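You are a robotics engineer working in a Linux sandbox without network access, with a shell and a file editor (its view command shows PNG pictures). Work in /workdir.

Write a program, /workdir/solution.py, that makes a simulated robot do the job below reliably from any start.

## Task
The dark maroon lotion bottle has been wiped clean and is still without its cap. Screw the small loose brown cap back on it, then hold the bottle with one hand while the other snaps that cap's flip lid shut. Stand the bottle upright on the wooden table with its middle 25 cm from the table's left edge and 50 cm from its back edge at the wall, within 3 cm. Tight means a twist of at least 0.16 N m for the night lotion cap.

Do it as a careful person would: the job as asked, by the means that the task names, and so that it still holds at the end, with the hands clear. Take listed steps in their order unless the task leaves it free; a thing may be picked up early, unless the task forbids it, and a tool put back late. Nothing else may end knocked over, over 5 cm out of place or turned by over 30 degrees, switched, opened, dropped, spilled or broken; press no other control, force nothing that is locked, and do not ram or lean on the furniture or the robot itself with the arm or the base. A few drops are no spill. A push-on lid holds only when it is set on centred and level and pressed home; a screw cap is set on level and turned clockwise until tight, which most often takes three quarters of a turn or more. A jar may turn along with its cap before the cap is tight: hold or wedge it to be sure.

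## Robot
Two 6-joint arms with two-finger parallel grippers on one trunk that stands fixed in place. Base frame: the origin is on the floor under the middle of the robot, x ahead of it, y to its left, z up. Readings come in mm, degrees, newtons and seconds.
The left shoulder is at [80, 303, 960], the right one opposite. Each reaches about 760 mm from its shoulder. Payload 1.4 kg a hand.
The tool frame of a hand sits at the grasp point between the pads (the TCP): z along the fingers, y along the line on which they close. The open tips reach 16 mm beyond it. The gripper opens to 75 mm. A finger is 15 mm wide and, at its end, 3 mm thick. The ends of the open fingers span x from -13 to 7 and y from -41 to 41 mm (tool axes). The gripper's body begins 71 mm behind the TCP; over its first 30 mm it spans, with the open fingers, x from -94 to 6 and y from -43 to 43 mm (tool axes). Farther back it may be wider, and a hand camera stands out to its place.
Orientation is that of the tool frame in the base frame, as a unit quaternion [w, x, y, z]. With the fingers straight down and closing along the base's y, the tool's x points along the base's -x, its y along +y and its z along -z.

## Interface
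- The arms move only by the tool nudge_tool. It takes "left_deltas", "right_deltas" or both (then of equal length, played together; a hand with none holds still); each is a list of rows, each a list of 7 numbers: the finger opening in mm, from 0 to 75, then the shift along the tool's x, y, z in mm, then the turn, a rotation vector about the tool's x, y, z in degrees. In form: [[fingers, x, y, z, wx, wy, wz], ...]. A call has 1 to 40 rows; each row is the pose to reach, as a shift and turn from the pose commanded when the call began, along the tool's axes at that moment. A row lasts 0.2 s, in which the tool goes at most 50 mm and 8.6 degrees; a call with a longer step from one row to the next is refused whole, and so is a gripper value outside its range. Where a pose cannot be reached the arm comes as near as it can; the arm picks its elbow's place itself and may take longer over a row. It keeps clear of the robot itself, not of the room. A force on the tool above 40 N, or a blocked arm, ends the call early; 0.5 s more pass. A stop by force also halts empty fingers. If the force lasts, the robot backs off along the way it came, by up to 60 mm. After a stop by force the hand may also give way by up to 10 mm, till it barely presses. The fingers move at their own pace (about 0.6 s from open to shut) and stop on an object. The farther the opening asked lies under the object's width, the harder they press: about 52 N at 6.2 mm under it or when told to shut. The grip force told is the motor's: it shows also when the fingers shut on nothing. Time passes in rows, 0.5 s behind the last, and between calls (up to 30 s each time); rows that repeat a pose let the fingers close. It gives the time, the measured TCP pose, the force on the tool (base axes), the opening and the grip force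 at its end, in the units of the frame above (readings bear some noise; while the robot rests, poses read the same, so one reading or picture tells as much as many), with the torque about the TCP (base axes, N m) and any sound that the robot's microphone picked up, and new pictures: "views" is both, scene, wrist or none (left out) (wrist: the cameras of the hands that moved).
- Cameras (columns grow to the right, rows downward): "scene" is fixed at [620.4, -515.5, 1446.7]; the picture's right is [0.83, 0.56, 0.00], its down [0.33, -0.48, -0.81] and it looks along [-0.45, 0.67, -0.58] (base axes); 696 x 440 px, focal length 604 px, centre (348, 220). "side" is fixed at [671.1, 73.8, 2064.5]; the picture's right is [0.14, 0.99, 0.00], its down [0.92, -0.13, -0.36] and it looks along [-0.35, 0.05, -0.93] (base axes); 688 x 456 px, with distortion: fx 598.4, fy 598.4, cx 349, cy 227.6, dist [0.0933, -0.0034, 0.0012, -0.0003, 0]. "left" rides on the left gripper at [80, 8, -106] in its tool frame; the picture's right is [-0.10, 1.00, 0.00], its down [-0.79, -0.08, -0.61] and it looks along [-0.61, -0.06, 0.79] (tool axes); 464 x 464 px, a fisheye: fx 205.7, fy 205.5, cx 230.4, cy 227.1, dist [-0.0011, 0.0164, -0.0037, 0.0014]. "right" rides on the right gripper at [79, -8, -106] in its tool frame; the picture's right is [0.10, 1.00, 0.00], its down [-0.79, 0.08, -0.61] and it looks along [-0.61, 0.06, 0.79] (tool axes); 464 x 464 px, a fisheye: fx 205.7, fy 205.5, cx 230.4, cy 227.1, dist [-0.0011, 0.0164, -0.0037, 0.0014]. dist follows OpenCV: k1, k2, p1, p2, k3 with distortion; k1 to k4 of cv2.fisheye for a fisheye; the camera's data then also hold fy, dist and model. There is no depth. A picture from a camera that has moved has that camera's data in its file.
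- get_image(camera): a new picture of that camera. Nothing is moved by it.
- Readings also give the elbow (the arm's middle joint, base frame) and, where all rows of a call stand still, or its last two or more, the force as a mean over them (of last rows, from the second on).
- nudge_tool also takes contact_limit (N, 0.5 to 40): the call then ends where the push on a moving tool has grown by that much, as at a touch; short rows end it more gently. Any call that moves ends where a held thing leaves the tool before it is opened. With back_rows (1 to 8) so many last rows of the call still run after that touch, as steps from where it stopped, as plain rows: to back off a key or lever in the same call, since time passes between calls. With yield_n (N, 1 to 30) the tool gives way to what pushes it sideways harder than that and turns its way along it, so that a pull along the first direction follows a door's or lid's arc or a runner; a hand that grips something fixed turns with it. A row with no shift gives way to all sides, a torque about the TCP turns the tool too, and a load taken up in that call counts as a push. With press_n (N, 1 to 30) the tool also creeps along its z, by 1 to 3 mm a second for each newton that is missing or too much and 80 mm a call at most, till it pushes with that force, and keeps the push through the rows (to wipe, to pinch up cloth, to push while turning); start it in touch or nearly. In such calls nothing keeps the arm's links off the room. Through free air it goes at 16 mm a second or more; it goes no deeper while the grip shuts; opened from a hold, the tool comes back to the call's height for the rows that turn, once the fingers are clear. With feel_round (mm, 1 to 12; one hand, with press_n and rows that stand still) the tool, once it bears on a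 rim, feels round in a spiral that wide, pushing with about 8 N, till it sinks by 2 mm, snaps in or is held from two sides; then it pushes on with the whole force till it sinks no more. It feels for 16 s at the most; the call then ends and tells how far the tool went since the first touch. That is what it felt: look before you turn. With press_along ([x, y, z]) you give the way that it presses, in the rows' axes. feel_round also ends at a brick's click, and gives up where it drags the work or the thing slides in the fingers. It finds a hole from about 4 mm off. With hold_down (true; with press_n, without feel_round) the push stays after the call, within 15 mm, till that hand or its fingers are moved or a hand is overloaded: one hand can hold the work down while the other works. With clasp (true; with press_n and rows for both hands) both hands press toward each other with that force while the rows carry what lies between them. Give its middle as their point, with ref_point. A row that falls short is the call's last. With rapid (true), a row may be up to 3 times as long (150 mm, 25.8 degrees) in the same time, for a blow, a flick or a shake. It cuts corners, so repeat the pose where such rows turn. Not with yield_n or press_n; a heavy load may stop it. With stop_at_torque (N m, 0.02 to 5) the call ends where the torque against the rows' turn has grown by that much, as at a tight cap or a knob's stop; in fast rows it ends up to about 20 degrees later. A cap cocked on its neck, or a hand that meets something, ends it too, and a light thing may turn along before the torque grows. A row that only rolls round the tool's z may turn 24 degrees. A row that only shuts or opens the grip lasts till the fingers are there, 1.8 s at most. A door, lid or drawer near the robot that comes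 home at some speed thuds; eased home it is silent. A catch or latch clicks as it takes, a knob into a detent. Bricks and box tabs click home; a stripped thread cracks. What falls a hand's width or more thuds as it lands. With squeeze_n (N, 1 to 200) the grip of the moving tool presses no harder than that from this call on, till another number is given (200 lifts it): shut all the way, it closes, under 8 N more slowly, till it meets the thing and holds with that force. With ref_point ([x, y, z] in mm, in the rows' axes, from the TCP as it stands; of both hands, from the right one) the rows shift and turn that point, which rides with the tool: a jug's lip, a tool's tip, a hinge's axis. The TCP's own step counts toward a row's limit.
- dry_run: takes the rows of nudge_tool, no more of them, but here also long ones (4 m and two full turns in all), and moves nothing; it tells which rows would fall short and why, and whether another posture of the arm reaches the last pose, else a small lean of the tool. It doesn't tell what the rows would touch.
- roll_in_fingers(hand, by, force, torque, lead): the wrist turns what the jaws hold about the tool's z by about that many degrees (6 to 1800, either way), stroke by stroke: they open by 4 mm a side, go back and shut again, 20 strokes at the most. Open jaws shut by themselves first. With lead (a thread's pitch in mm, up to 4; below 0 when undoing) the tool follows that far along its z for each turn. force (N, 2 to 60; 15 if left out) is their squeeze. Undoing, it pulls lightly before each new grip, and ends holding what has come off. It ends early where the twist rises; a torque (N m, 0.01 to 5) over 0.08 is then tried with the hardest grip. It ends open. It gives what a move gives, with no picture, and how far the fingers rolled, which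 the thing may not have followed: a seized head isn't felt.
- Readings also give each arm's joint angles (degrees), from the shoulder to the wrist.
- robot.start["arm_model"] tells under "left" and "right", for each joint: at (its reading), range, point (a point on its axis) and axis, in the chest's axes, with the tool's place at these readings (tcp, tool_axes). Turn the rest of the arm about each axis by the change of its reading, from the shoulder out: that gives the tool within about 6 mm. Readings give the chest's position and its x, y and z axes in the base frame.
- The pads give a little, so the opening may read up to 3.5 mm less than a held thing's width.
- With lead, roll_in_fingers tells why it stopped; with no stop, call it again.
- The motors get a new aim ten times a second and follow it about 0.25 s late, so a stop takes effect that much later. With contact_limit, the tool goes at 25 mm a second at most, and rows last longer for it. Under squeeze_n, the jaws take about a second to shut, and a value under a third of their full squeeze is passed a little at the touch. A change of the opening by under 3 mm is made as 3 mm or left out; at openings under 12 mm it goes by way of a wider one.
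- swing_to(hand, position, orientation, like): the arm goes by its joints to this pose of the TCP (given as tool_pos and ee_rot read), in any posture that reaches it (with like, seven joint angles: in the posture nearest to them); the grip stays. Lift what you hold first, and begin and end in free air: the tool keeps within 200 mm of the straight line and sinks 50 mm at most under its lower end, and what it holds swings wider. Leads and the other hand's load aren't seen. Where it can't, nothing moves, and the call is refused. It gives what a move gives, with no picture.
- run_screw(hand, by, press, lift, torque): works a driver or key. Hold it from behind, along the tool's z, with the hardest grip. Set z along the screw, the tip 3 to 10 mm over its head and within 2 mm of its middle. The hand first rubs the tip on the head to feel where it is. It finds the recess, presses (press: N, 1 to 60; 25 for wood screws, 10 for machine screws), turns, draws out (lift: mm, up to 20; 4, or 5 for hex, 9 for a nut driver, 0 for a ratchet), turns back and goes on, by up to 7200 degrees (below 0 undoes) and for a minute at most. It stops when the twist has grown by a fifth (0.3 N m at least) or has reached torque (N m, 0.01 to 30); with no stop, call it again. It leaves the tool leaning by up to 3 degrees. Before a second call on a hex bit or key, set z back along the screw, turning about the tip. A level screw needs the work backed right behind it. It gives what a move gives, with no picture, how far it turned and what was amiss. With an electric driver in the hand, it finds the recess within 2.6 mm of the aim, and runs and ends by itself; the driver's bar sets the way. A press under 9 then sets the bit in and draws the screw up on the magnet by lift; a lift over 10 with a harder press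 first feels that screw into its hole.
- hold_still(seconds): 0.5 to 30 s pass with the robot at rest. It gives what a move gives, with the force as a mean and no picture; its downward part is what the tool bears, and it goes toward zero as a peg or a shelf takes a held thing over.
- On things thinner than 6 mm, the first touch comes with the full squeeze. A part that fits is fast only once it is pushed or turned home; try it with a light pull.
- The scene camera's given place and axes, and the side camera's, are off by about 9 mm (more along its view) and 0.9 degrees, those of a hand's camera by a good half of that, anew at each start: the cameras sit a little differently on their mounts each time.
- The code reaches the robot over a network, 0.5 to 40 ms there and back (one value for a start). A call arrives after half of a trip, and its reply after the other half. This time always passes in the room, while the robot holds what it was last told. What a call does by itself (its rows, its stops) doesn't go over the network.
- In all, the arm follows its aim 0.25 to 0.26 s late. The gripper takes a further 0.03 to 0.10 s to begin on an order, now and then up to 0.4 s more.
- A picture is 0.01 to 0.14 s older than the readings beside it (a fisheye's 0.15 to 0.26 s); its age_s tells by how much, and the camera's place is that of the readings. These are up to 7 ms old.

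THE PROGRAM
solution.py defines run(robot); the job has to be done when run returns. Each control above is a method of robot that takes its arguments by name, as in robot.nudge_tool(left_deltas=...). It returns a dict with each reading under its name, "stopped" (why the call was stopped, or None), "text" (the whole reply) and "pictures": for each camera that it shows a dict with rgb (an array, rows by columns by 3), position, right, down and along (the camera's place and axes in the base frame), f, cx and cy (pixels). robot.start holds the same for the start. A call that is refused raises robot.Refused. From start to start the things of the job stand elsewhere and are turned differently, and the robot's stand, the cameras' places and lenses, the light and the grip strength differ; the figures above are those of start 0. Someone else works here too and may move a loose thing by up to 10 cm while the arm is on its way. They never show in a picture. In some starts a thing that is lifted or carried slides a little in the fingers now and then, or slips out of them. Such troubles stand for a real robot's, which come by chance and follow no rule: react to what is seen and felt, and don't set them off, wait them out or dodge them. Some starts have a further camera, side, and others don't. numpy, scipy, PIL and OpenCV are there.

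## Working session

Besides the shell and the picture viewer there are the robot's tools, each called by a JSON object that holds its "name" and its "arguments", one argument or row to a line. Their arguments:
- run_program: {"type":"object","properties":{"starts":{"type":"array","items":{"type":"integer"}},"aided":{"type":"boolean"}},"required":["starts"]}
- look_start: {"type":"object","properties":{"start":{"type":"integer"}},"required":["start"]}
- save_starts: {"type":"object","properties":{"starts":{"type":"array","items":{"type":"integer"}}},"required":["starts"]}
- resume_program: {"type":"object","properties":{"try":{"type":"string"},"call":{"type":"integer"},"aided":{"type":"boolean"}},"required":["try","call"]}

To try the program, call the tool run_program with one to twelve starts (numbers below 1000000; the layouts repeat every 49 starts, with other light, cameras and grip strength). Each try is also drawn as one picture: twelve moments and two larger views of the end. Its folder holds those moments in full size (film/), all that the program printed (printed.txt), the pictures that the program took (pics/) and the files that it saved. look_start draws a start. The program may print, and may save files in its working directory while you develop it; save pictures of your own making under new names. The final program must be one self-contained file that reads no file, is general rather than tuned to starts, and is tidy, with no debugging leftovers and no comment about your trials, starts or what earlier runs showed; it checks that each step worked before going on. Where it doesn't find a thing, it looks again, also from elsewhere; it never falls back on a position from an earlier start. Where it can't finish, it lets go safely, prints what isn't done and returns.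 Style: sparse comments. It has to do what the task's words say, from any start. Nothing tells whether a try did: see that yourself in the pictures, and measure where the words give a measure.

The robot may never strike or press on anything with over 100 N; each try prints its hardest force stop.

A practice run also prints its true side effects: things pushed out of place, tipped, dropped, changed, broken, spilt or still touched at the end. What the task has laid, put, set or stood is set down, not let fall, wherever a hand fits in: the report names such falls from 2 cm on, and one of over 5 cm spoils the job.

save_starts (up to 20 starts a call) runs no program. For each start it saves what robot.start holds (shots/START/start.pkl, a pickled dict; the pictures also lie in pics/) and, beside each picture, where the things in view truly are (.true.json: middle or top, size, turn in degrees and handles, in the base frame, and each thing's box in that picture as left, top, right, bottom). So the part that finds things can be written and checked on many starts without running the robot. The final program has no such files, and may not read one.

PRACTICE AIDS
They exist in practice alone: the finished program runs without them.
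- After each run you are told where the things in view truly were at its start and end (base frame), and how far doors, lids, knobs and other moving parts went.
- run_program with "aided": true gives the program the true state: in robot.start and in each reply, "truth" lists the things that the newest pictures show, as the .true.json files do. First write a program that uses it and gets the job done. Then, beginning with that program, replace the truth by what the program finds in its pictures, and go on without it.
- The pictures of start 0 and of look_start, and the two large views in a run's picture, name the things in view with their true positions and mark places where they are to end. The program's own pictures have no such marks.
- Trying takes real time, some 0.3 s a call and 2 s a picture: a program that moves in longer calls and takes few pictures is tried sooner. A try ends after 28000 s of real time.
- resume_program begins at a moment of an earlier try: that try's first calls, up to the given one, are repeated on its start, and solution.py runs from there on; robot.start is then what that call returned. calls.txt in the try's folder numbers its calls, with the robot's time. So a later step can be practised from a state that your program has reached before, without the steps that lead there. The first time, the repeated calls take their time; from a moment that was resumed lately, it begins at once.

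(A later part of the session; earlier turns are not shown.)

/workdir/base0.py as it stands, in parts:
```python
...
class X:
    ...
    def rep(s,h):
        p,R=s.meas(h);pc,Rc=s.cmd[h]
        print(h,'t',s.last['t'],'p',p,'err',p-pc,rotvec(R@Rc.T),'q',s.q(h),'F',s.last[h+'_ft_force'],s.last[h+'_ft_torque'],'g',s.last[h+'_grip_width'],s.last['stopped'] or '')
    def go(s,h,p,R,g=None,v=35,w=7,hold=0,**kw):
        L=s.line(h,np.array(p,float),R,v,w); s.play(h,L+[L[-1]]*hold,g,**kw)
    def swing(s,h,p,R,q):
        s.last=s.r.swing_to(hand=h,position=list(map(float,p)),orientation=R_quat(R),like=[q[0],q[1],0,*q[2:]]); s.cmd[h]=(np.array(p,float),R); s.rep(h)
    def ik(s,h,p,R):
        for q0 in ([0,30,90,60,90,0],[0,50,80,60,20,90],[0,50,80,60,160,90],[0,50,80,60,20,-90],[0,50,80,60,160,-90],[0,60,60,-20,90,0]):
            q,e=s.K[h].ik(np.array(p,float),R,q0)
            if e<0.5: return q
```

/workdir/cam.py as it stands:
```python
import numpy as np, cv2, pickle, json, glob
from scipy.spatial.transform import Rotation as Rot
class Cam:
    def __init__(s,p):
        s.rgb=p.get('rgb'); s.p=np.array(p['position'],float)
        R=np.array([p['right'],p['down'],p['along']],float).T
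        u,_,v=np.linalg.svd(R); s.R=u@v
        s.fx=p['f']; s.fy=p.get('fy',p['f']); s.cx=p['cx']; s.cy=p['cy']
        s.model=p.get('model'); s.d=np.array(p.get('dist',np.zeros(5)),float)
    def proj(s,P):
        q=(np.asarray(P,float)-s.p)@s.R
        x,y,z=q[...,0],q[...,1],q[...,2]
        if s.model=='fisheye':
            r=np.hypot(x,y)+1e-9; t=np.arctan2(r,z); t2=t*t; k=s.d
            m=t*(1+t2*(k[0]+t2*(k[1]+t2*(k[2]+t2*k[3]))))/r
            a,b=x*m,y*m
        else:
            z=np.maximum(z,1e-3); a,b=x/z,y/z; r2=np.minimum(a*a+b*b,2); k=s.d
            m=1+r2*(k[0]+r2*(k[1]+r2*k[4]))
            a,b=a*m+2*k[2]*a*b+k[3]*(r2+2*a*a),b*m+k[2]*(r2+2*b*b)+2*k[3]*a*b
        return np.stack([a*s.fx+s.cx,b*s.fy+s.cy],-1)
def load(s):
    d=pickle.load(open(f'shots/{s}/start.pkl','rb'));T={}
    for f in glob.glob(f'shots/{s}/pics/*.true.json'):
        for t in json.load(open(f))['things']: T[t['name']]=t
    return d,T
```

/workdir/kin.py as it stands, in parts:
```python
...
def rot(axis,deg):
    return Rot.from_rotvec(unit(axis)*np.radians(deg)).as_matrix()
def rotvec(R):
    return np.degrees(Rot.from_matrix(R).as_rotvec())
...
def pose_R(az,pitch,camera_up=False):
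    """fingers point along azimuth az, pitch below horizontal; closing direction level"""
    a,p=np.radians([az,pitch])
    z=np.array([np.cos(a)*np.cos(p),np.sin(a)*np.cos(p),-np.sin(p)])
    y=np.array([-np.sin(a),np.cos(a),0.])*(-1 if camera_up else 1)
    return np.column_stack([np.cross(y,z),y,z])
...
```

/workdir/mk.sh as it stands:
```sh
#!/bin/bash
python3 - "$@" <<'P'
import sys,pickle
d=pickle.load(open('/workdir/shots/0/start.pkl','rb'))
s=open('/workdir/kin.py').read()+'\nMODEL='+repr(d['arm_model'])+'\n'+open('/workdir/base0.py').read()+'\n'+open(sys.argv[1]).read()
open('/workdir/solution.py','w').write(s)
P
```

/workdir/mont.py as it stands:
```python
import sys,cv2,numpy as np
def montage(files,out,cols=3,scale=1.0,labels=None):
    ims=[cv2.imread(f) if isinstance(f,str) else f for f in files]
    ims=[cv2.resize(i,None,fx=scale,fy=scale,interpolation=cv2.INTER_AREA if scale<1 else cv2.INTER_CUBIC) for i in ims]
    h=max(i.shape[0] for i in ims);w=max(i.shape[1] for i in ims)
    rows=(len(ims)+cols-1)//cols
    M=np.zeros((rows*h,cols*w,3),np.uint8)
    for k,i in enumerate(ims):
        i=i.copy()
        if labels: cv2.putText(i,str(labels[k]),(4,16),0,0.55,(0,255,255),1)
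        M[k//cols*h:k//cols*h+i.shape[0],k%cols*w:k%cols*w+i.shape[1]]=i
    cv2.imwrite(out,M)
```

View /workdir/runs/005_start44/film.png

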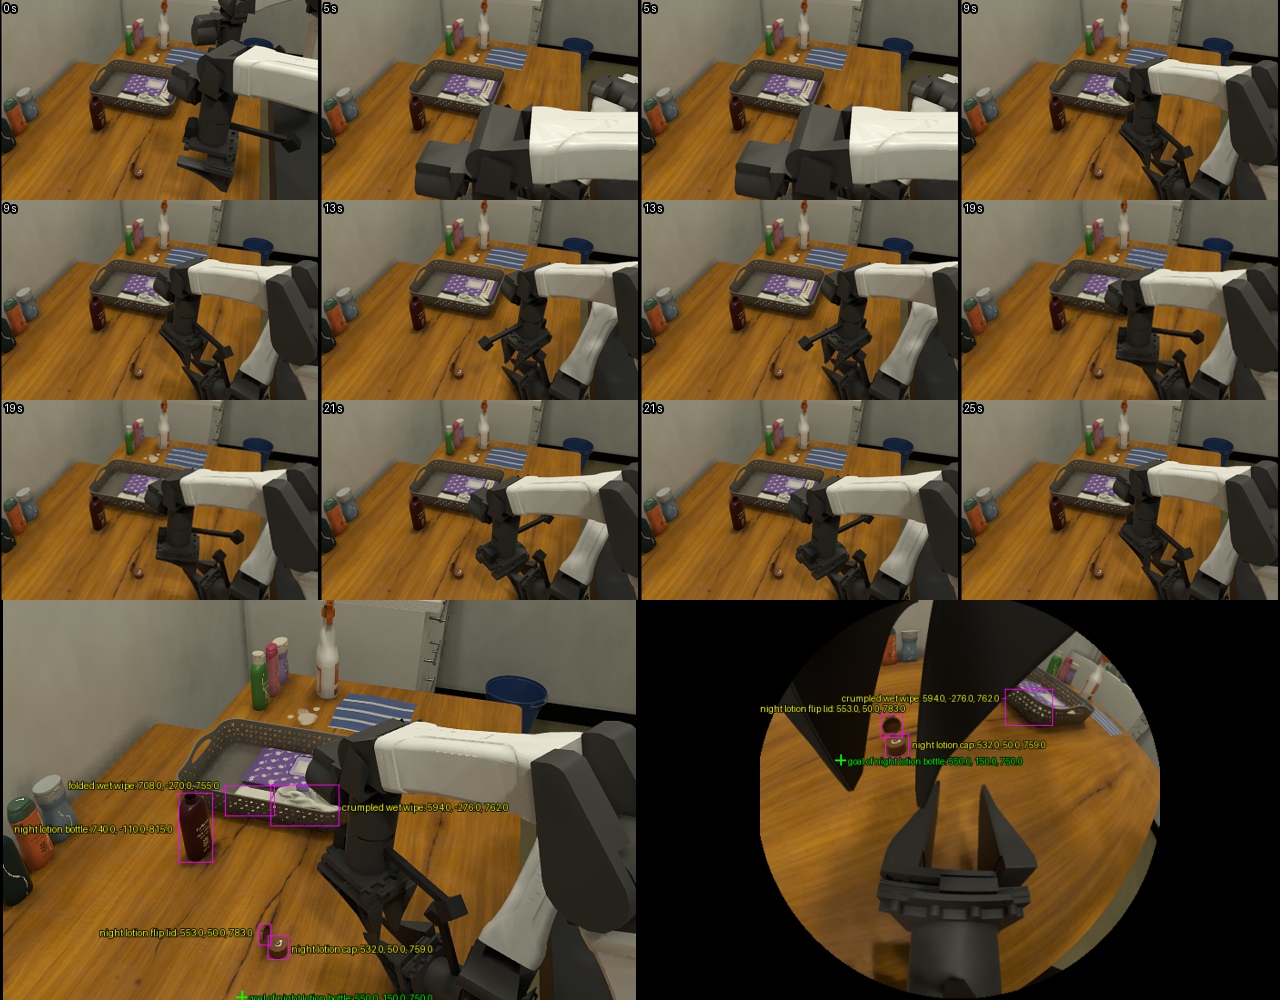

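```bash
cd /workdir && python3 - <<'E'
s=open('base0.py').read()
s=s.replace("s.last['stopped'] or '')\n","s.last['stopped'] or '')\n        for l in s.last['text'].split('\\n'):\n            if not l.startswith(('left_','right_','chest','t:')) and 'allow a turn' not in l: print('   |',l)\n")
open('base0.py','w').write(s)
E
cat > e1.py <<'E'
def run(robot):
    x=X(robot)
    x.go('left',[330,330,990],pose_R(0,90)); print(x.last.keys())
    P=np.array([380,30,820.])
    x.go('left',[380,30,950],pose_R(-40,90))
    x.go('left',[380,30,980],pose_R(-40,90))
    x.go('left',[330,330,950],pose_R(0,90))
    R=pose_R(-28,20,True); q=x.ik('right',P+[0,0,100],R); print(q)
    x.swing('right',P+[0,0,100],R,q)
    x.go('right',P+[0,0,20],R,g=35,v=20)
    x.go('right',P,R,v=10)
    x.go('left',[430,130,940],pose_R(-40,90))
    x.go('left',[380,30,940],pose_R(-40,90))
    x.go('left',[380,30,890],pose_R(-40,90),g=30,v=20,views='both')
    robot.get_image(camera='right');robot.get_image(camera='side')
    for a in (-85,-130,-85,-40,5,50,5,-40):
        x.go('left',[380,30,890],pose_R(a,90),**({'views':'both'} if a in(-130,50) else {}))
        if a in (-130,50): robot.get_image(camera='right')
    x.rep('right')
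E
./mk.sh e1.py
```

```text
(no output)
```

{"name": "run_program", "arguments": {
  "starts": [44],
  "aided": true
}}

```text
start 44: the program ran to its end; ended at 31 s after 22 calls; force stops 0; side effects: none; picture: runs/006_start44/film.png
truly, at the start (base frame, mm): night lotion bottle middle [740.0, -110.0, 815.0], turned 79.0 degrees; night lotion flip lid middle [553.0, 50.0, 783.0], turned to 100.0 degrees (shut 0.0, open 150.0); wooden table top [547.0, -230.0, 750.0], turned -90.0 degrees; night lotion cap middle [532.0, 50.0, 759.0], turned -90.0 degrees; crumpled wet wipe middle [594.0, -276.0, 762.0], its own corners [[528.0, -237.0, 778.0], [560.0, -313.0, 753.0], [630.0, -330.0, 770.0], [619.0, -233.0, 753.0]], 54% lying open
truly, at the end (base frame, mm): night lotion bottle middle [740.0, -110.0, 815.0], turned 79.0 degrees; night lotion flip lid middle [553.0, 50.0, 783.0], turned to 100.0 degrees (shut 0.0, open 150.0); wooden table top [547.0, -230.0, 750.0], turned -90.0 degrees; night lotion cap middle [532.0, 50.0, 759.0], turned -90.0 degrees; crumpled wet wipe middle [594.0, -276.0, 762.0], its own corners [[528.0, -237.0, 778.0], [560.0, -313.0, 753.0], [630.0, -330.0, 770.0], [619.0, -233.0, 753.0]], 54% lying open; folded wet wipe middle [708.0, -270.0, 755.0], its own corners [[675.0, -232.0, 753.0], [674.0, -232.0, 753.0], [675.0, -233.0, 754.0], [676.0, -233.0, 754.0]], 27% lying open
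truly, parts that move: night lotion flip lid turns from 0 (shut) to 150 (open) degrees: 100 at the start, 100 to 100 on the way, 100 at the end
q [ -5.9  10.5 107.4  62.3  90.1  -5.8] F [2.7, -0.4, 0.8] [0.01, 0.03, 0.08] g 75.0 
[ 67.7  54.4  74.5  66.3 159.2 -73.9]
right t 8.4 p [378.4  31.  922.9] err [-1.6  1.   2.9] [ 0.9 -0.1  0.3] q [ 67.9  53.5  75.   65.6 158.9 -74.1] F [-0.7, -1.2, 1.2] [0.07, 0.09, -0.06] g 75.0 
right t 9.8 p [380.8  32.5 842.6] err [0.8 2.5 2.6] [ 0.9 -0.1  0.3] q [ 67.7  63.8  75.2  54.6 159.  -74.6] F [-1.1, -0.8, 1.3] [0.05, 0.08, -0.03] g 35.1 
right t 10.7 p [379.9  31.5 825.4] err [-0.1  1.5  5.4] [ 0.7 -0.2  0.3] q [ 67.8  66.2  74.9  53.  159.1 -74.3] F [-0.9, -3.4, 3.9] [0.11, 0.3, 0.02] g 34.8 
left t 12.6 p [423.5 131.5 913.5] err [ -6.5   1.5 -26.5] [-0.5 -0.4  0.7] q [ 26.2  39.7  66.   73.7  89.8 -13.1] F [-9.0, 5.0, -2.2] [-0.06, -0.01, 0.07] g 75.0 
left t 13.9 p [376.2  29.8 912.5] err [ -3.8  -0.2 -27.5] [-0.7 -0.2 -0.1] q [40.3 44.4 58.3 76.6 89.6  0.2] F [-4.7, 3.9, -1.3] [-0.03, 0.01, -0.08] g 75.0 
left t 15.1 p [378.5  27.9 863.8] err [ -1.5  -2.1 -26.2] [-0.8 -0.5 -0.1] q [40.4 46.  66.6 66.5 89.7  0.3] F [1.4, -1.7, 2.1] [0.0, 0.06, 0.04] g 30.3 
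left t 17.2 p [376.9  32.7 853.8] err [ -3.1   2.7 -36.2] [0.5 0.7 0.7] q [ 44.   44.3  72.1  64.3  89.9 -40.3] F [-2.0, 1.3, 0.0] [-0.03, 0.03, 0.12] g 30.3 
left t 19.1 p [378.   31.2 855.6] err [ -2.    1.2 -34.4] [0.3 0.4 0.6] q [ 46.2  37.4  83.4  59.7  89.9 -83.2] F [6.0, -4.1, -0.1] [0.04, 0.02, 0.11] g 30.3 
left t 21.1 p [377.3  29.7 862. ] err [ -2.7  -0.3 -28. ] [-0.4 -0.4 -0.5] q [ 44.4  42.9  72.5  64.   90.  -41.2] F [-4.5, 3.4, 0.2] [-0.03, 0.03, -0.06] g 30.3 
left t 23.0 p [376.2  30.1 862.3] err [ -3.8   0.1 -27.7] [-0.5 -0.4 -0.7] q [40.5 45.5 67.7 66.1 89.9 -0.2] F [-2.0, 2.3, -0.7] [-0.02, 0.0, -0.05] g 30.3 
left t 24.9 p [375.7  30.7 854.2] err [ -4.3   0.7 -35.8] [ 0.3  0.5 -0.5] q [36.5 44.1 72.3 64.2 90.  40.9] F [4.8, -3.4, -0.4] [0.06, 0.04, -0.07] g 30.3 
left t 26.9 p [376.3  30.7 856.1] err [ -3.7   0.7 -33.9] [ 0.3  0.5 -0.5] q [34.4 37.1 83.8 59.7 90.  83.8] F [7.5, -4.7, -1.3] [0.04, 0.05, -0.01] g 30.3 
left t 28.9 p [378.1  32.6 863. ] err [ -1.9   2.6 -27. ] [-0.2 -0.4  0.6] q [36.  42.6 72.8 64.2 90.  41.6] F [-8.1, 5.6, -0.8] [-0.05, -0.06, 0.03] g 30.3 
left t 30.8 p [377.7  31.2 862.9] err [ -2.3   1.2 -27.1] [-0.4 -0.5  0.6] q [40.1 45.7 67.4 66.3 90.   0.8] F [-4.3, 4.0, -0.7] [-0.02, -0.02, 0.0] g 30.3 
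right t 30.8 p [380.4  31.8 825.8] err [0.4 1.8 5.8] [ 0.6 -0.2  0.2] q [ 67.7  66.3  74.7  52.9 159.3 -74.4] F [-1.5, -2.6, 2.8] [0.13, 0.18, 0.01] g 35.1
```

```bash
cd /workdir; cut -c1-450 runs/006_start44/printed.txt | head -12; python3 -c "
from mont import *
import glob
f=sorted(glob.glob('runs/006_start44/pics/0*.png'));print(f)
f=[x for x in f if '000_' not in x]
montage([x for x in f if 'scene' in x or 'side' in x],'v/a.png',2,1)
montage([x for x in f if 'left' in x or 'right' in x],'v/b.png',3,1)
"
```

```text
left t 1.8 p [326.4 329.8 992. ] err [-3.6 -0.2  2. ] [ 0.2 -0.2  0.2] q [-5.4  8.5 92.7 78.7 90.2 -5.3] F [-4.5, -1.3, -2.2] [0.01, -0.01, 0.1] g 75.0 
dict_keys(['stopped', 'text', 't', 'left_tool_pos', 'left_ee_rot', 'left_ft_force', 'left_ft_torque', 'left_grip_width', 'left_finger_force', 'left_joint angles', 'left_elbow', 'right_tool_pos', 'right_ee_rot', 'right_ft_force', 'right_ft_torque', 'right_grip_width', 'right_finger_force', 'right_joint angles', 'right_elbow', "left joints allow a turn about the tool's z of", 'chest position', 'chest axes', 'truth', 'pictures'])
left t 4.1 p [378.9  33.7 954.6] err [-1.1  3.7  4.6] [-0.6 -0.4  0.7] q [39.7 45.8 46.1 87.3 89.7  0.4] F [-9.2, 8.0, -4.2] [-0.06, -0.02, 0.01] g 75.0 
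left t 4.8 p [379.   32.9 954.9] err [ -1.    2.9 -25.1] [-0.7 -0.3  0.6] q [39.8 46.  45.7 87.5 89.6  0.4] F [-4.6, 3.7, -2.6] [-0.05, -0.01, 0.03] g 75.0 
   | left hand out of reach, approached as far as the arm can: row 1 (row 1: joint 4 at its end (1 is at the shoulder); short by 30.0 mm and 0.0 degrees)
left t 7.1 p [326.4 332.3 917.9] err [ -3.6   2.3 -32.1] [-0.   0.2  0.1] q [ -5.9  10.5 107.4  62.3  90.1  -5.8] F [2.7, -0.4, 0.8] [0.01, 0.03, 0.08] g 75.0 
[ 67.7  54.4  74.5  66.3 159.2 -73.9]
right t 8.4 p [378.4  31.  922.9] err [-1.6  1.   2.9] [ 0.9 -0.1  0.3] q [ 67.9  53.5  75.   65.6 158.9 -74.1] F [-0.7, -1.2, 1.2] [0.07, 0.09, -0.06] g 75.0 
right t 9.8 p [380.8  32.5 842.6] err [0.8 2.5 2.6] [ 0.9 -0.1  0.3] q [ 67.7  63.8  75.2  54.6 159.  -74.6] F [-1.1, -0.8, 1.3] [0.05, 0.08, -0.03] g 35.1 
right t 10.7 p [379.9  31.5 825.4] err [-0.1  1.5  5.4] [ 0.7 -0.2  0.3] q [ 67.8  66.2  74.9  53.  159.1 -74.3] F [-0.9, -3.4, 3.9] [0.11, 0.3, 0.02] g 34.8 
left t 12.6 p [423.5 131.5 913.5] err [ -6.5   1.5 -26.5] [-0.5 -0.4  0.7] q [ 26.2  39.7  66.   73.7  89.8 -13.1] F [-9.0, 5.0, -2.2] [-0.06, -0.01, 0.07] g 75.0 
left t 13.9 p [376.2  29.8 912.5] err [ -3.8  -0.2 -27.5] [-0.7 -0.2 -0.1] q [40.3 44.4 58.3 76.6 89.6  0.2] F [-4.7, 3.9, -1.3] [-0.03, 0.01, -0.08] g 75.0 
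['runs/006_start44/pics/000_left.png', 'runs/006_start44/pics/000_right.png', 'runs/006_start44/pics/000_scene.png', 'runs/006_start44/pics/000_side.png', 'runs/006_start44/pics/012_left.png', 'runs/006_start44/pics/012_scene.png', 'runs/006_start44/pics/013_right.png', 'runs/006_start44/pics/014_side.png', 'runs/006_start44/pics/016_left.png', 'runs/006_start44/pics/016_scene.png', 'runs/006_start44/pics/017_right.png', 'runs/006_start44/pics/022_left.png', 'runs/006_start44/pics/022_scene.png', 'runs/006_start44/pics/023_right.png']
```

View /workdir/v/a.png

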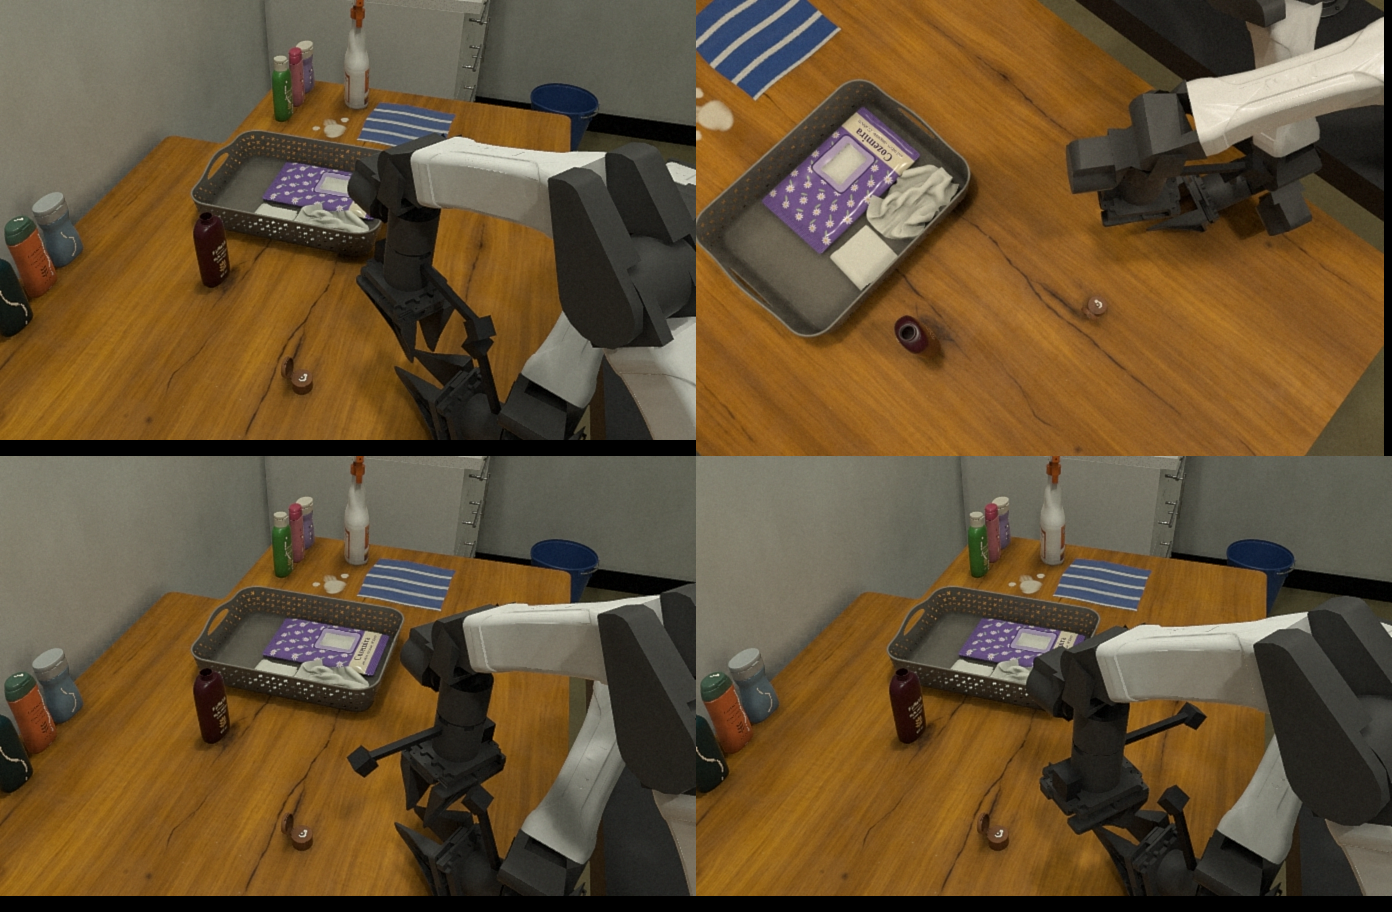

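View /workdir/v/b.png

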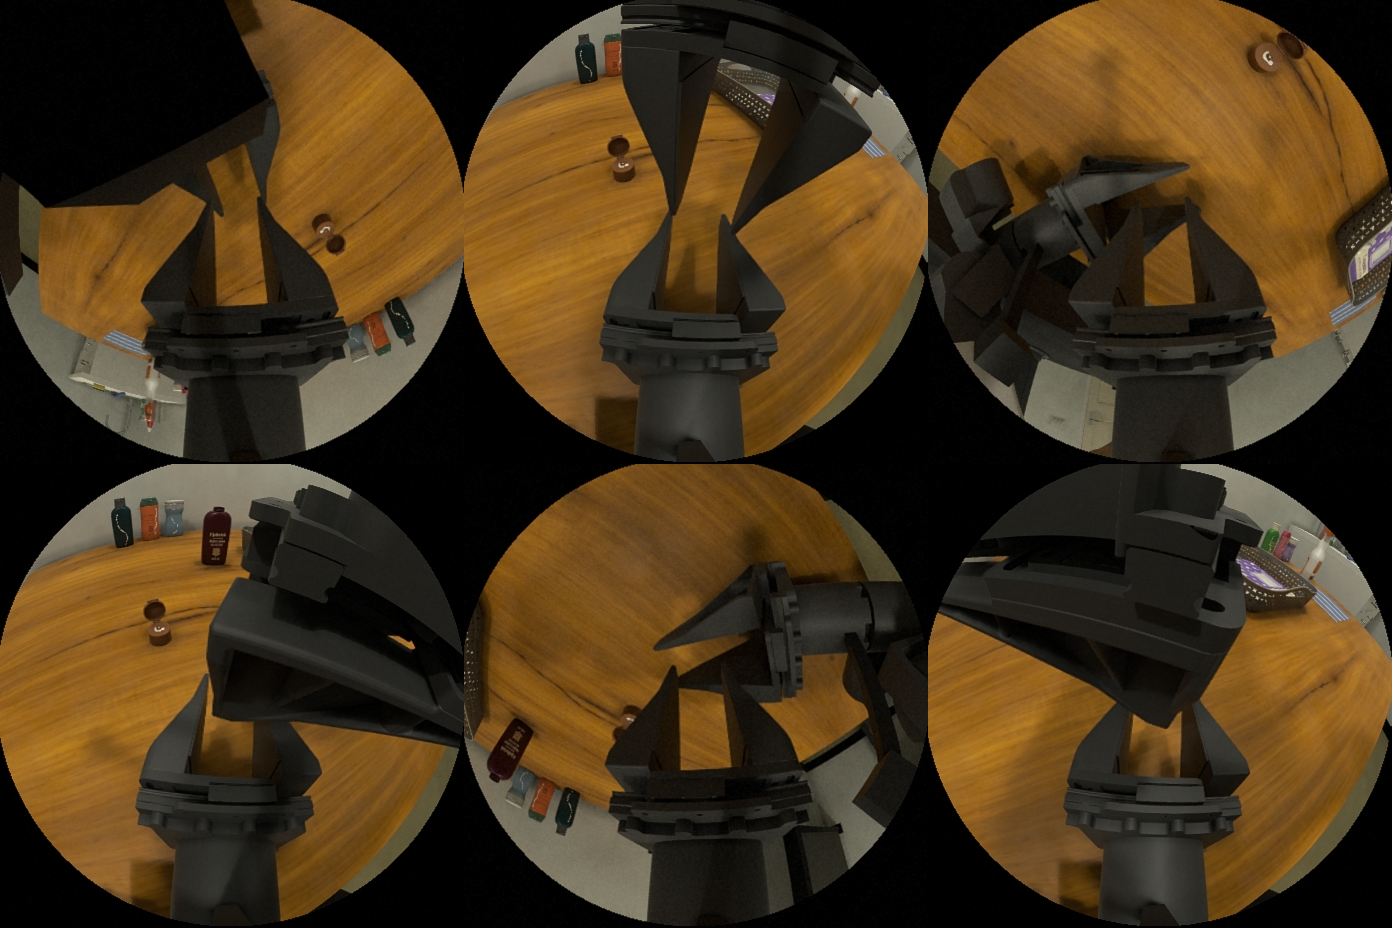

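```bash
cd /workdir && cat > reg.py <<'E'
from cam import *
import copy
def chroma(rgb,sig=1.0):
    f=cv2.GaussianBlur(rgb.astype(np.float32),(0,0),sig)+4
    L=np.log(f); return L[...,0]-L[...,1],L[...,1]-L[...,2],L[...,0]
def wood_mask(rgb):
    a,b,l=chroma(rgb)
    m=(a>0.25)&(a<0.85)&(b>0.75)&(l>3.4)
    if m.sum()<200: return m
    a0,b0=np.median(a[m]),np.median(b[m])
    return (np.abs(a-a0)<0.16)&(b>0.55*b0)&(l>3.2)
class View(Cam):
    def __init__(s,p):
        super().__init__(p); s.p0=s.p.copy(); s.R0=s.R.copy()
        f=s.rgb.astype(np.float32); s.L=np.log(f[...,0]+f[...,1]+10)
        m=wood_mask(s.rgb).astype(np.uint8)
        m=cv2.morphologyEx(m,cv2.MORPH_CLOSE,np.ones((3,3),np.uint8))
        s.mask=cv2.erode(m,np.ones((5,5),np.uint8),borderValue=0).astype(np.float32)
    def ortho(s,P,res,s1=2.5,s2=12,maxgsd=6):
        uv=s.proj(P).astype(np.float32)
        L=cv2.remap(s.L,uv[...,0],uv[...,1],cv2.INTER_LINEAR); m=cv2.remap(s.mask,uv[...,0],uv[...,1],cv2.INTER_LINEAR)>0.99
        d=P-s.p; r=np.linalg.norm(d,axis=-1); gsd=r/s.fx*r/np.abs(d[...,2])
        m=(m&(gsd<maxgsd)&(d@s.R[:,2]>0)).astype(np.float32)
        g=lambda x,k:cv2.GaussianBlur(x,(0,0),k/res)
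        F=g(L*m,s1)/(g(m,s1)+1e-4)-g(L*m,s2)/(g(m,s2)+1e-4)
        return np.clip(F,-.12,.12)*m,m,gsd
def grid(x0,x1,y0,y1,res,z=750):
    X,Y=np.meshgrid(np.arange(x0,x1,res),np.arange(y0,y1,res)); return np.stack([X,Y,np.full_like(X,z)],-1).astype(float)
def xcorr(A,ma,B,mb,rad):
    """masked correlation of A shifted onto B, for shifts within rad"""
    sh=[cv2.getOptimalDFTSize(n+rad) for n in A.shape]
    from scipy import fft
    f=lambda x:fft.rfft2(x,sh)
    def c(a,b):
        r=fft.irfft2(np.conj(a)*b,sh); return np.roll(r,(rad,rad),(0,1))[:2*rad+1,:2*rad+1]
    fa,fb,fma,fmb=f(A),f(B),f(ma),f(mb)
    n=np.maximum(c(fma,fmb),0)
    return c(fa,fb)/np.sqrt(np.maximum(c(f(A*A),fmb)*c(fma,f(B*B)),1e-4)),n
def move(V,d):
    V.p=V.p+d[:3]; V.R=Rot.from_rotvec(d[3:]).as_matrix()@V.R
def plane_jac(V,P):
    """how the table point seen by a pixel moves with the camera pose"""
    d=P-V.p; n=len(P); J=np.zeros((n,3,6)); J[:,:,:3]=np.eye(3)
    for k in range(3): J[:,:,3+k]=np.cross(np.eye(3)[k],d)
    return J[:,:2]-d[:,:2,None]/d[:,2,None,None]*J[:,2:3]
def refine(V,P,res,M,mm,it=8,rad=1e9,s1=2.5,prior=(30,.1)):
    gy,gx=np.gradient(M,res); mm=cv2.erode(mm,np.ones((3,3),np.uint8))
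    for _ in range(it):
        F,m,gsd=V.ortho(P,res,s1); k=(m*mm>0)&(np.linalg.norm(P[...,:2]-V.p[:2],axis=-1)<rad)
        k[::2]=False
        if k.sum()<300: return 0,None
        fy,fx=np.gradient(F,res)
        a=F[k].std()/M[k].std(); r=F[k]-a*M[k]
        G=np.stack([a*gx[k]+fx[k],a*gy[k]+fy[k]],-1)/2
        J=np.einsum('ni,nij->nj',G,plane_jac(V,P[k]))
        w=1/(1+(r/(2*r.std()))**2)/r.var()/(8*np.maximum(gsd[k]/res,1)**2)
        H=(J*w[:,None]).T@J; W=np.diag(np.repeat(1/np.square(prior),3))
        e=np.r_[V.p-V.p0,Rot.from_matrix(V.R@V.R0.T).as_rotvec()]
        d=np.linalg.solve(H+W,1.5*(J*w[:,None]).T@r-W@e); move(V,d)
    return np.corrcoef(F[k],M[k])[0,1],H
def locate(V,P,res,M,mm,rad=230,yaws=(-6,-4,-2,0,2,4,6),sr=70):
    best=None; R=V.R.copy()
    near=(np.linalg.norm(P[...,:2]-V.p[:2],axis=-1)<rad).astype(np.float32)
    for y in yaws:
        V.R=Rot.from_rotvec([0,0,np.radians(y)]).as_matrix()@R
        F,m,_=V.ortho(P,res); c,n=xcorr(F*near,m*near,M,mm,int(sr/res)); c=c*np.sqrt(n)
        i,j=np.unravel_index(c.argmax(),c.shape)
        if best is None or c[i,j]>best[0]: best=(c[i,j],V.R,np.array([j,i])*res-int(sr/res)*res)
    V.R=best[1]; V.p=V.p+np.r_[best[2],0]
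    return best[0]
def to_table(V,t):
    A=Rot.from_rotvec([0,0,-np.radians(t['yaw'])]).as_matrix(); o=np.array([*t['top'][:2],0])
    V.p=A@(V.p-o); V.R=A@V.R; V.p0=V.p.copy(); V.R0=V.R.copy(); return A,o
E
cat > mkmap.py <<'E'
from reg import *
import time
res=2.;P=grid(-660,400,-400,540,res)
Vs=[]
for s in range(49):
    d,T=load(s)
    if 'wooden table' not in T: continue
    V=View(d['pictures']['side']);to_table(V,T['wooden table']);V.s=s;Vs.append(V)
M,mm,_=Vs[2].ortho(P,res)
for it in range(3):
    S=0;N=0;E=[]
    for V in Vs:
        if it==0: locate(V,P,res,M,mm,rad=2000,yaws=(-1.5,0,1.5),sr=60)
        c,_=refine(V,P,res,M,mm,it=4,prior=(10,.02))
        F,m,_=V.ortho(P,res);S=S+F;N=N+m;E.append(c)
    M=(S/np.maximum(N,1)).astype(np.float32);mm=(N>0).astype(np.float32)
    print(np.round(E,2))
    # remove mean distortion
    Q=grid(-600,100,-350,350,100).reshape(-1,3);D=[]
    for V in Vs:
        e=np.r_[V.p-V.p0,Rot.from_matrix(V.R@V.R0.T).as_rotvec()];D.append(plane_jac(V,Q)@e)
    D=np.mean(D,0);print(D.mean(0),D.std(0))
    Hm,_=cv2.findHomography(Q[:,:2],Q[:,:2]+D)
    W=cv2.perspectiveTransform(P[...,:2].reshape(-1,1,2),Hm).reshape(P.shape[0],-1,2)
    W=((W-P[0,0,:2])/res).astype(np.float32)
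    M=cv2.remap(M,W[...,0],W[...,1],cv2.INTER_LINEAR);mm=cv2.remap(mm,W[...,0],W[...,1],cv2.INTER_NEAREST)
    for V in Vs: V.p[:2]-=D.mean(0)
np.savez('map.npz',M=M,mm=mm)
cv2.imwrite('v/a.png',np.clip(128+M[::-1]*1500,0,255).astype(np.uint8))
E
time python3 mkmap.py
```

```text
[0.75 0.74 0.   0.77 0.71 0.74 0.82 0.77 0.75 0.77 0.86 0.82 0.88 0.83
 0.79 0.79 0.85 0.77 0.77 0.76 0.82 0.82 0.84 0.74 0.83 0.85 0.88 0.79
 0.84 0.71 0.85 0.83 0.8  0.79 0.72 0.74 0.82 0.81 0.78 0.8  0.86 0.78
 0.86 0.82 0.8  0.82 0.74 0.85]/workdir/reg.py:56: RuntimeWarning: invalid value encountered in divide
  w=1/(1+(r/(2*r.std()))**2)/r.var()/(8*np.maximum(gsd[k]/res,1)**2)
numpy/linalg/_linalg.py:2431: RuntimeWarning: invalid value encountered in det
  r = _umath_linalg.det(a, signature=signature)
Traceback (most recent call last):
  File "/workdir/mkmap.py", line 21, in <module>
    e=np.r_[V.p-V.p0,Rot.from_matrix(V.R@V.R0.T).as_rotvec()];D.append(plane_jac(V,Q)@e)
                     ~~~~~~~~~~~~~~~^^^^^^^^^^^^
  File "scipy/spatial/transform/_rotation.pyx", line 1159, in scipy.spatial.transform._rotation.Rotation.from_matrix
numpy.linalg.LinAlgError: SVD did not converge

real	0m13.412s
user	0m12.559s
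sys	0m1.569s
```

View /workdir/v/a.png

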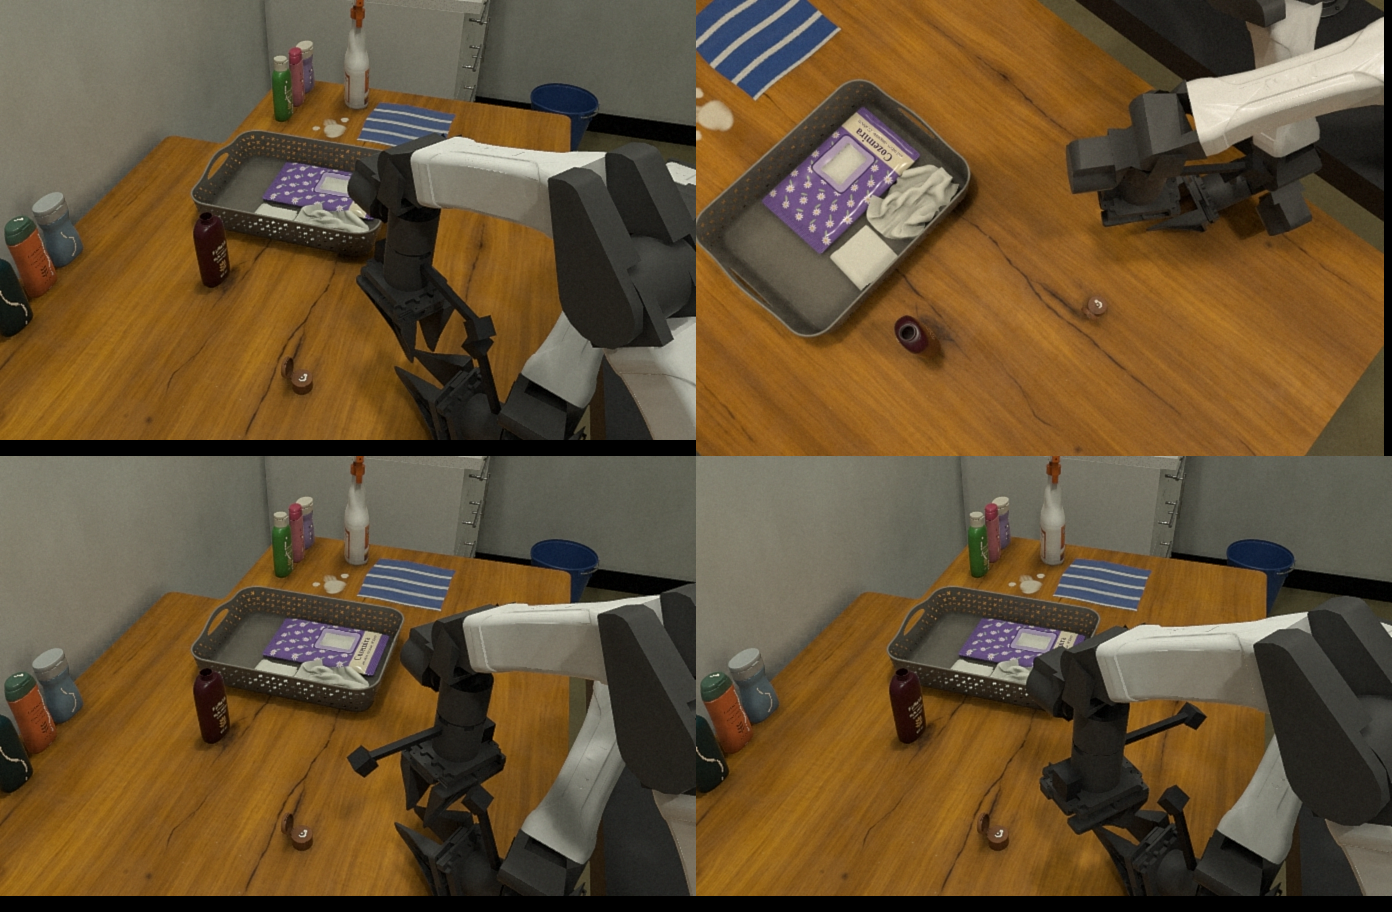

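```bash
cd /workdir && sed -i 's|w=1/(1+(r/(2\*r.std()))\*\*2)/r.var()|sd=max(r.std(),.004); w=1/(1+(r/(2*sd))**2)/sd**2|' reg.py && time python3 mkmap.py | grep -v '^ ' | cut -c1-100 && cat > herr.py <<'E'
from reg import *
from kin import *
np.set_printoptions(precision=1,suppress=True,linewidth=200)
res=2.;P=grid(-660,400,-400,540,res);Z=np.load('map.npz');M,mm=Z['M'],Z['mm']
def truepose(pic,t):
    V=View(pic);A,o=to_table(V,t)
    z=locate(V,P,res,M,mm,rad=250)
    for rad in (200,300,600): c,H=refine(V,P,res,M,mm,it=5,rad=rad)
    return A.T@V.p+o,A.T@V.R,c,z
if __name__=='__main__':
  for s in range(24):
    d,T=load(s)
    for h in ('left','right'):
        C=Cam(d['pictures'][h]);p,R,c,z=truepose(d['pictures'][h],T['wooden table'])
        dR=R@C.R.T;tcp=np.array(d[h+'_tool_pos'])
        print(s,h,'c %.2f z %.0f'%(c,z),'cam',p-C.p,'rot',rotvec(dR),'tcp',p+dR@(tcp-C.p)-tcp,'q',np.array(d[h+'_joint angles'])[[0,1,3,4]])
E
time python3 herr.py
```

```text
[0.75 0.74 1.   0.77 0.71 0.74 0.82 0.77 0.75 0.77 0.86 0.82 0.88 0.83
[-4.53427434  1.73178376] [1.54331439 1.64792771]
[0.82 0.82 0.91 0.85 0.8  0.82 0.88 0.87 0.85 0.84 0.9  0.91 0.91 0.9
[-0.08875412 -0.04024871] [0.04676278 0.01911607]
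[0.82 0.82 0.91 0.85 0.8  0.83 0.88 0.87 0.85 0.84 0.9  0.91 0.91 0.9
[-0.03895638 -0.00533294] [0.03019169 0.009012  ]
0 left c 0.83 z 139 cam [ 3.4  0.2 -3.3] rot [-0.5 -1.4  1.1] tcp [ 6.2  0.9 -1.2] q [-7.9  1.9 90.6 87.5]
0 right c 0.71 z 38 cam [ 3.5 -4.4 21.5] rot [-1.1  3.3  1. ] tcp [-2.9 -5.2 16.8] q [-0.2 26.8 93.3 59.8]
1 left c 0.71 z 82 cam [3.5 7.1 7.1] rot [ 1.   0.4 -7.3] tcp [ 1.1 -1.1  6.3] q [24.1  4.2 91.4 84.1]
1 right c 0.76 z 108 cam [ 11.4 -11.1 -10.2] rot [-2.4  2.4  1.4] tcp [  6.8 -13.5 -13.7] q [32.6 18.3 80.4 80.6]
2 left c 0.71 z 97 cam [ 5.8 -9.6 -1.4] rot [-0.6 -2.5 -0.3] tcp [ 10.2 -11.    2.3] q [30.8 15.3 84.6 80.1]
2 right c 0.78 z 129 cam [  2.4 -13.6   3.6] rot [-0.2 -1.8  4.5] tcp [ 5.  -7.5  6.2] q [-29.9   4.9  97.2  77.7]
3 left c 0.66 z 61 cam [-6.5 -1.6 14.7] rot [ 1.7  0.1 -0.6] tcp [-6.6  0.6 14.5] q [15.2 11.9 88.8 79.1]
3 right c 0.74 z 88 cam [-10.9  -2.4   0.8] rot [ 1.2 -2.7  0.1] tcp [-6.  -0.1  4.9] q [-27.6   5.3  96.8  77.7]
4 left c 0.67 z 87 cam [ -4.9 -12.2   7.9] rot [ 1.  -0.3  3.3] tcp [-3.9 -5.7  8.3] q [ 1.   9.5 91.8 78.7]
4 right c 0.76 z 107 cam [ 9.  -0.2 -7.5] rot [1.8 0.2 0.3] tcp [ 8.7  3.6 -7.4] q [45.2 19.3 79.3 81.4]
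5 left c 0.76 z 120 cam [ 5.5 -5.5 -6.8] rot [ 0.9 -2.  -0.3] tcp [ 9.1 -4.4 -4.1] q [26.3  7.5 94.  78.5]
5 right c 0.74 z 124 cam [-6.3 -5.6 -6.1] rot [-1.2 -2.7 -0.8] tcp [-1.3 -8.8 -2.2] q [-31.3   5.4  96.7  77.6]
6 left c 0.73 z 79 cam [15.7 -2.9  2.7] rot [2.6 2.1 0.1] tcp [11.8  2.1 -0.4] q [22.7  1.7 92.8 85.3]
6 right c 0.76 z 87 cam [ 3.7  0.1 -4.7] rot [-1.   1.2 -2.5] tcp [ 1.7 -5.2 -6.4] q [42.  12.6 88.  79.3]
7 left c 0.71 z 85 cam [11.1  8.2 14.5] rot [ 4.1  4.1 -0.5] tcp [ 3.3 15.3  8.6] q [41.7 12.5 88.5 78.8]
7 right c 0.77 z 95 cam [-3.6  3.3  4.3] rot [ 1.3 -3.  -1.2] tcp [2.1 4.  8.8] q [31.2 16.  83.9 80.6]
8 left c 0.66 z 95 cam [21.5  3.1  0.5] rot [2.1 5.2 2.4] tcp [11.9 10.3 -6.7] q [26.8  8.  93.  78.2]
8 right c 0.79 z 109 cam [-8.2  3.4  2.6] rot [ 0.3 -2.4 -2.9] tcp [-3.5 -0.2  6.1] q [31.4 16.2 83.6 80.3]
9 left c 0.69 z 77 cam [ 4.3 -1.4  1.9] rot [ 1.8  1.6 -2. ] tcp [ 1.  -0.7 -0.5] q [42.2 13.  87.3 79.3]
9 right c 0.74 z 77 cam [-4.   4.5 11.2] rot [-0.5 -0.2 -0.5] tcp [-3.4  2.9 11.5] q [29.3 12.5 88.1 79.2]
10 left c 0.74 z 75 cam [-1.   1.2  3.3] rot [ 0.7 -0.5 -1.7] tcp [-0.4  0.1  3.9] q [25.7  6.4 95.2 78.2]
10 right c 0.67 z 90 cam [  6.  -12.4   1. ] rot [-5.1  1.3  4.5] tcp [  3.  -15.8  -1.4] q [44.  16.7 82.5 80.3]
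11 left c 0.75 z 118 cam [-2.6  5.8  3.1] rot [ 0.8 -0.9 -2.5] tcp [-1.4  3.8  4.2] q [27.1  8.6 92.7 78.6]
11 right c 0.81 z 122 cam [ 1.3  6.9 -1.5] rot [-1.8  0.4 -1.8] tcp [ 0.7  1.  -2.1] q [-31.3   5.4  96.9  77.5]
12 left c 0.77 z 118 cam [ -5.5 -12.   -3.2] rot [-2.  -1.9 -0.3] tcp [ -2.1 -16.1  -0.1] q [42.3 14.1 78.2 87.9]
12 right c 0.71 z 115 cam [-5.7  3.5  9. ] rot [ 1.6  0.2 -1.4] tcp [-5.9  4.6  8.9] q [-38.3   4.3  97.9  77.5]
13 left c 0.61 z 105 cam [ 3.5 -4.4  1.7] rot [-2.4  0.3  2.7] tcp [ 3.3 -5.1  1.6] q [-28.2   5.1  97.1  77.7]
13 right c 0.82 z 89 cam [-2.4  6.1 -2.3] rot [-1.7 -3.6  1.5] tcp [3.9 5.1 2.6] q [26.7  8.1 93.5 78.4]
14 left c 0.71 z 82 cam [-3.2 -5.6  7. ] rot [ 3.3 -0.9 -0.4] tcp [-1.6 -0.1  8. ] q [30.7 15.4 84.4 80. ]
14 right c 0.82 z 110 cam [-3.9  1.1  7.8] rot [-1.3 -0.6  1.2] tcp [-2.9  0.4  8.6] q [15.1 11.9 88.8 79.1]
15 left c 0.77 z 87 cam [ 4.5 -0.9  0.5] rot [1.3 2.6 2.7] tcp [-0.  5. -3.] q [40.6 10.1 84.8 84.6]
15 right c 0.80 z 88 cam [-12.5 -12.2   2.4] rot [-1.  -3.6 -1.7] tcp [ -5.9 -16.5   7.5] q [-33.9   5.1  97.1  77.4]
16 left c 0.79 z 85 cam [-11.8  -4.7   0.5] rot [-0.8 -1.7  6. ] tcp [-8.2  2.3  3. ] q [11.7  8.2 84.  87.8]
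16 right c 0.74 z 118 cam [ 7.7 -0.1 -2.1] rot [-0.6  1.5  0.6] tcp [ 4.7 -0.4 -4.2] q [-21.    5.9  96.4  78. ]
17 left c 0.76 z 93 cam [ 0.3  6.3 -4.4] rot [ 1.  -0.9 -2.8] tcp [ 1.5  4.1 -3.3] q [41.9 13.2 80.1 86.5]
17 right c 0.78 z 105 cam [4.1 9.7 2.8] rot [-1.3 -0.7 -3.5] tcp [5.6 2.5 3.6] q [26.6  8.7 84.6 86.6]
18 left c 0.71 z 113 cam [ 2.9 -9.1  3.6] rot [ 0.5 -0.7  3.8] tcp [ 4.5 -2.9  4.5] q [45.7 20.2 77.9 81.6]
18 right c 0.75 z 123 cam [10.4 10.7 -8.2] rot [ 3.9  2.1 -5.1] tcp [  7.2  11.3 -10.5] q [-42.9   4.   92.1  83.6]
19 left c 0.72 z 82 cam [1.1 0.2 3.4] rot [1.6 1.7 1. ] tcp [-2.   4.6  0.8] q [43.6 16.  83.5 80.1]
19 right c 0.74 z 104 cam [ 6.  -4.2 12.2] rot [-3.   4.  -2.9] tcp [ -1.4 -13.8   6.6] q [26.8  8.2 93.1 78. ]
20 left c 0.63 z 96 cam [ 3.6  5.9 -2.4] rot [ 0.1  1.4 -2.8] tcp [ 0.6  2.4 -4.3] q [28.3 11.  89.7 78.9]
20 right c 0.82 z 129 cam [-6.6 -5.6  2.7] rot [-1.2 -3.1 -0.9] tcp [-0.8 -9.1  7.1] q [-26.7   5.5  96.9  77.2]
21 left c 0.65 z 114 cam [11.9  4.7  4.2] rot [ 1.9  2.4 -0.3] tcp [7.4 7.8 0.7] q [45.  18.6 80.  80.8]
21 right c 0.67 z 77 cam [ 5.3 -3.9  5.7] rot [-2.4  1.2  3.7] tcp [ 2.4 -3.3  3.7] q [15.9 13.  87.5 79.3]
22 left c 0.77 z 118 cam [-2.  -4.5  8.8] rot [0.9 0.3 1.7] tcp [-2.3 -0.5  8.4] q [32.3 17.8 81.2 80.7]
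22 right c 0.74 z 120 cam [ 4.2  5.2 -6.6] rot [ 1.4  0.2 -2.2] tcp [ 4.1  4.8 -6.7] q [-38.5   4.2  97.3  78.2]
23 left c 0.64 z 95 cam [-2.3 -2.3 -2.7] rot [ 3.  -2.1 -0.7] tcp [1.5 2.1 0.1] q [42.5 13.6 86.7 79.4]
23 right c 0.82 z 122 cam [-4.6 -6.   2.6] rot [ 0.9 -1.9  1.5] tcp [-1.4 -2.3  5.5] q [ 8.  13.5 87.  79.7]
real	0m28.562s
user	0m27.420s
sys	0m2.752s

real	0m35.219s
user	0m32.384s
sys	0m4.590s
```

```bash
cd /workdir && cat > e2.py <<'E'
import pickle
def run(robot):
    x=X(robot); log=[]
    def shot(h):
        r=x.last
        log.append(dict(h=h,pic={k:v for k,v in r['pictures'][h].items()},cmd=x.cmd[h],r={k:v for k,v in r.items() if k not in('pictures','truth')}))
    def sw(h,p,R):
        q=x.ik(h,p,R); x.swing(h,p,R,q); x.go(h,p,R,views='wrist'); shot(h)
    def go(h,p,R,g=None):
        x.go(h,p,R,g=g,views='wrist'); shot(h)
    sw('right',[300,-350,950],pose_R(0,90))
    sw('left',[330,200,950],pose_R(0,90))
    go('left',[380,30,930],pose_R(-40,90))
    for a in (5,50,5,-40,-85,-130,-85,-40): go('left',[380,30,890],pose_R(a,90),g=30)
    for d in ([6,0,0],[-6,0,0],[0,6,0],[0,-6,0],[0,0,6],[0,0,-6]): go('left',np.add([380,30,890],d),pose_R(-40,90))
    go('left',[380,130,850],pose_R(0,90),g=75)
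    go('left',[380,130,800],pose_R(0,90),g=0)
    go('left',[480,130,900],pose_R(-20,60),g=75)
    go('left',[580,180,880],pose_R(-15,40))
    go('left',[330,330,950],pose_R(0,90))
    go('right',[400,-120,930],pose_R(20,90))
    go('right',[500,-100,900],pose_R(20,55))
    go('right',[580,-80,900],pose_R(20,40))
    go('right',[350,-100,950],pose_R(20,90))
    sw('right',[380,30,920],pose_R(-28,20,True))
    go('right',[340,50,850],pose_R(-28,20,True))
    go('right',[380,30,835],pose_R(-28,20,True))
    go('right',[380,30,835],pose_R(-28,20,True)@rot([0,0,1],5))
    go('right',[380,30,835],pose_R(-28,20,True)@rot([0,0,1],-5),g=35)
    pickle.dump((log,robot.start['truth']),open('log.pkl','wb'))
E
./mk.sh e2.py
```

```text
(no output)
```

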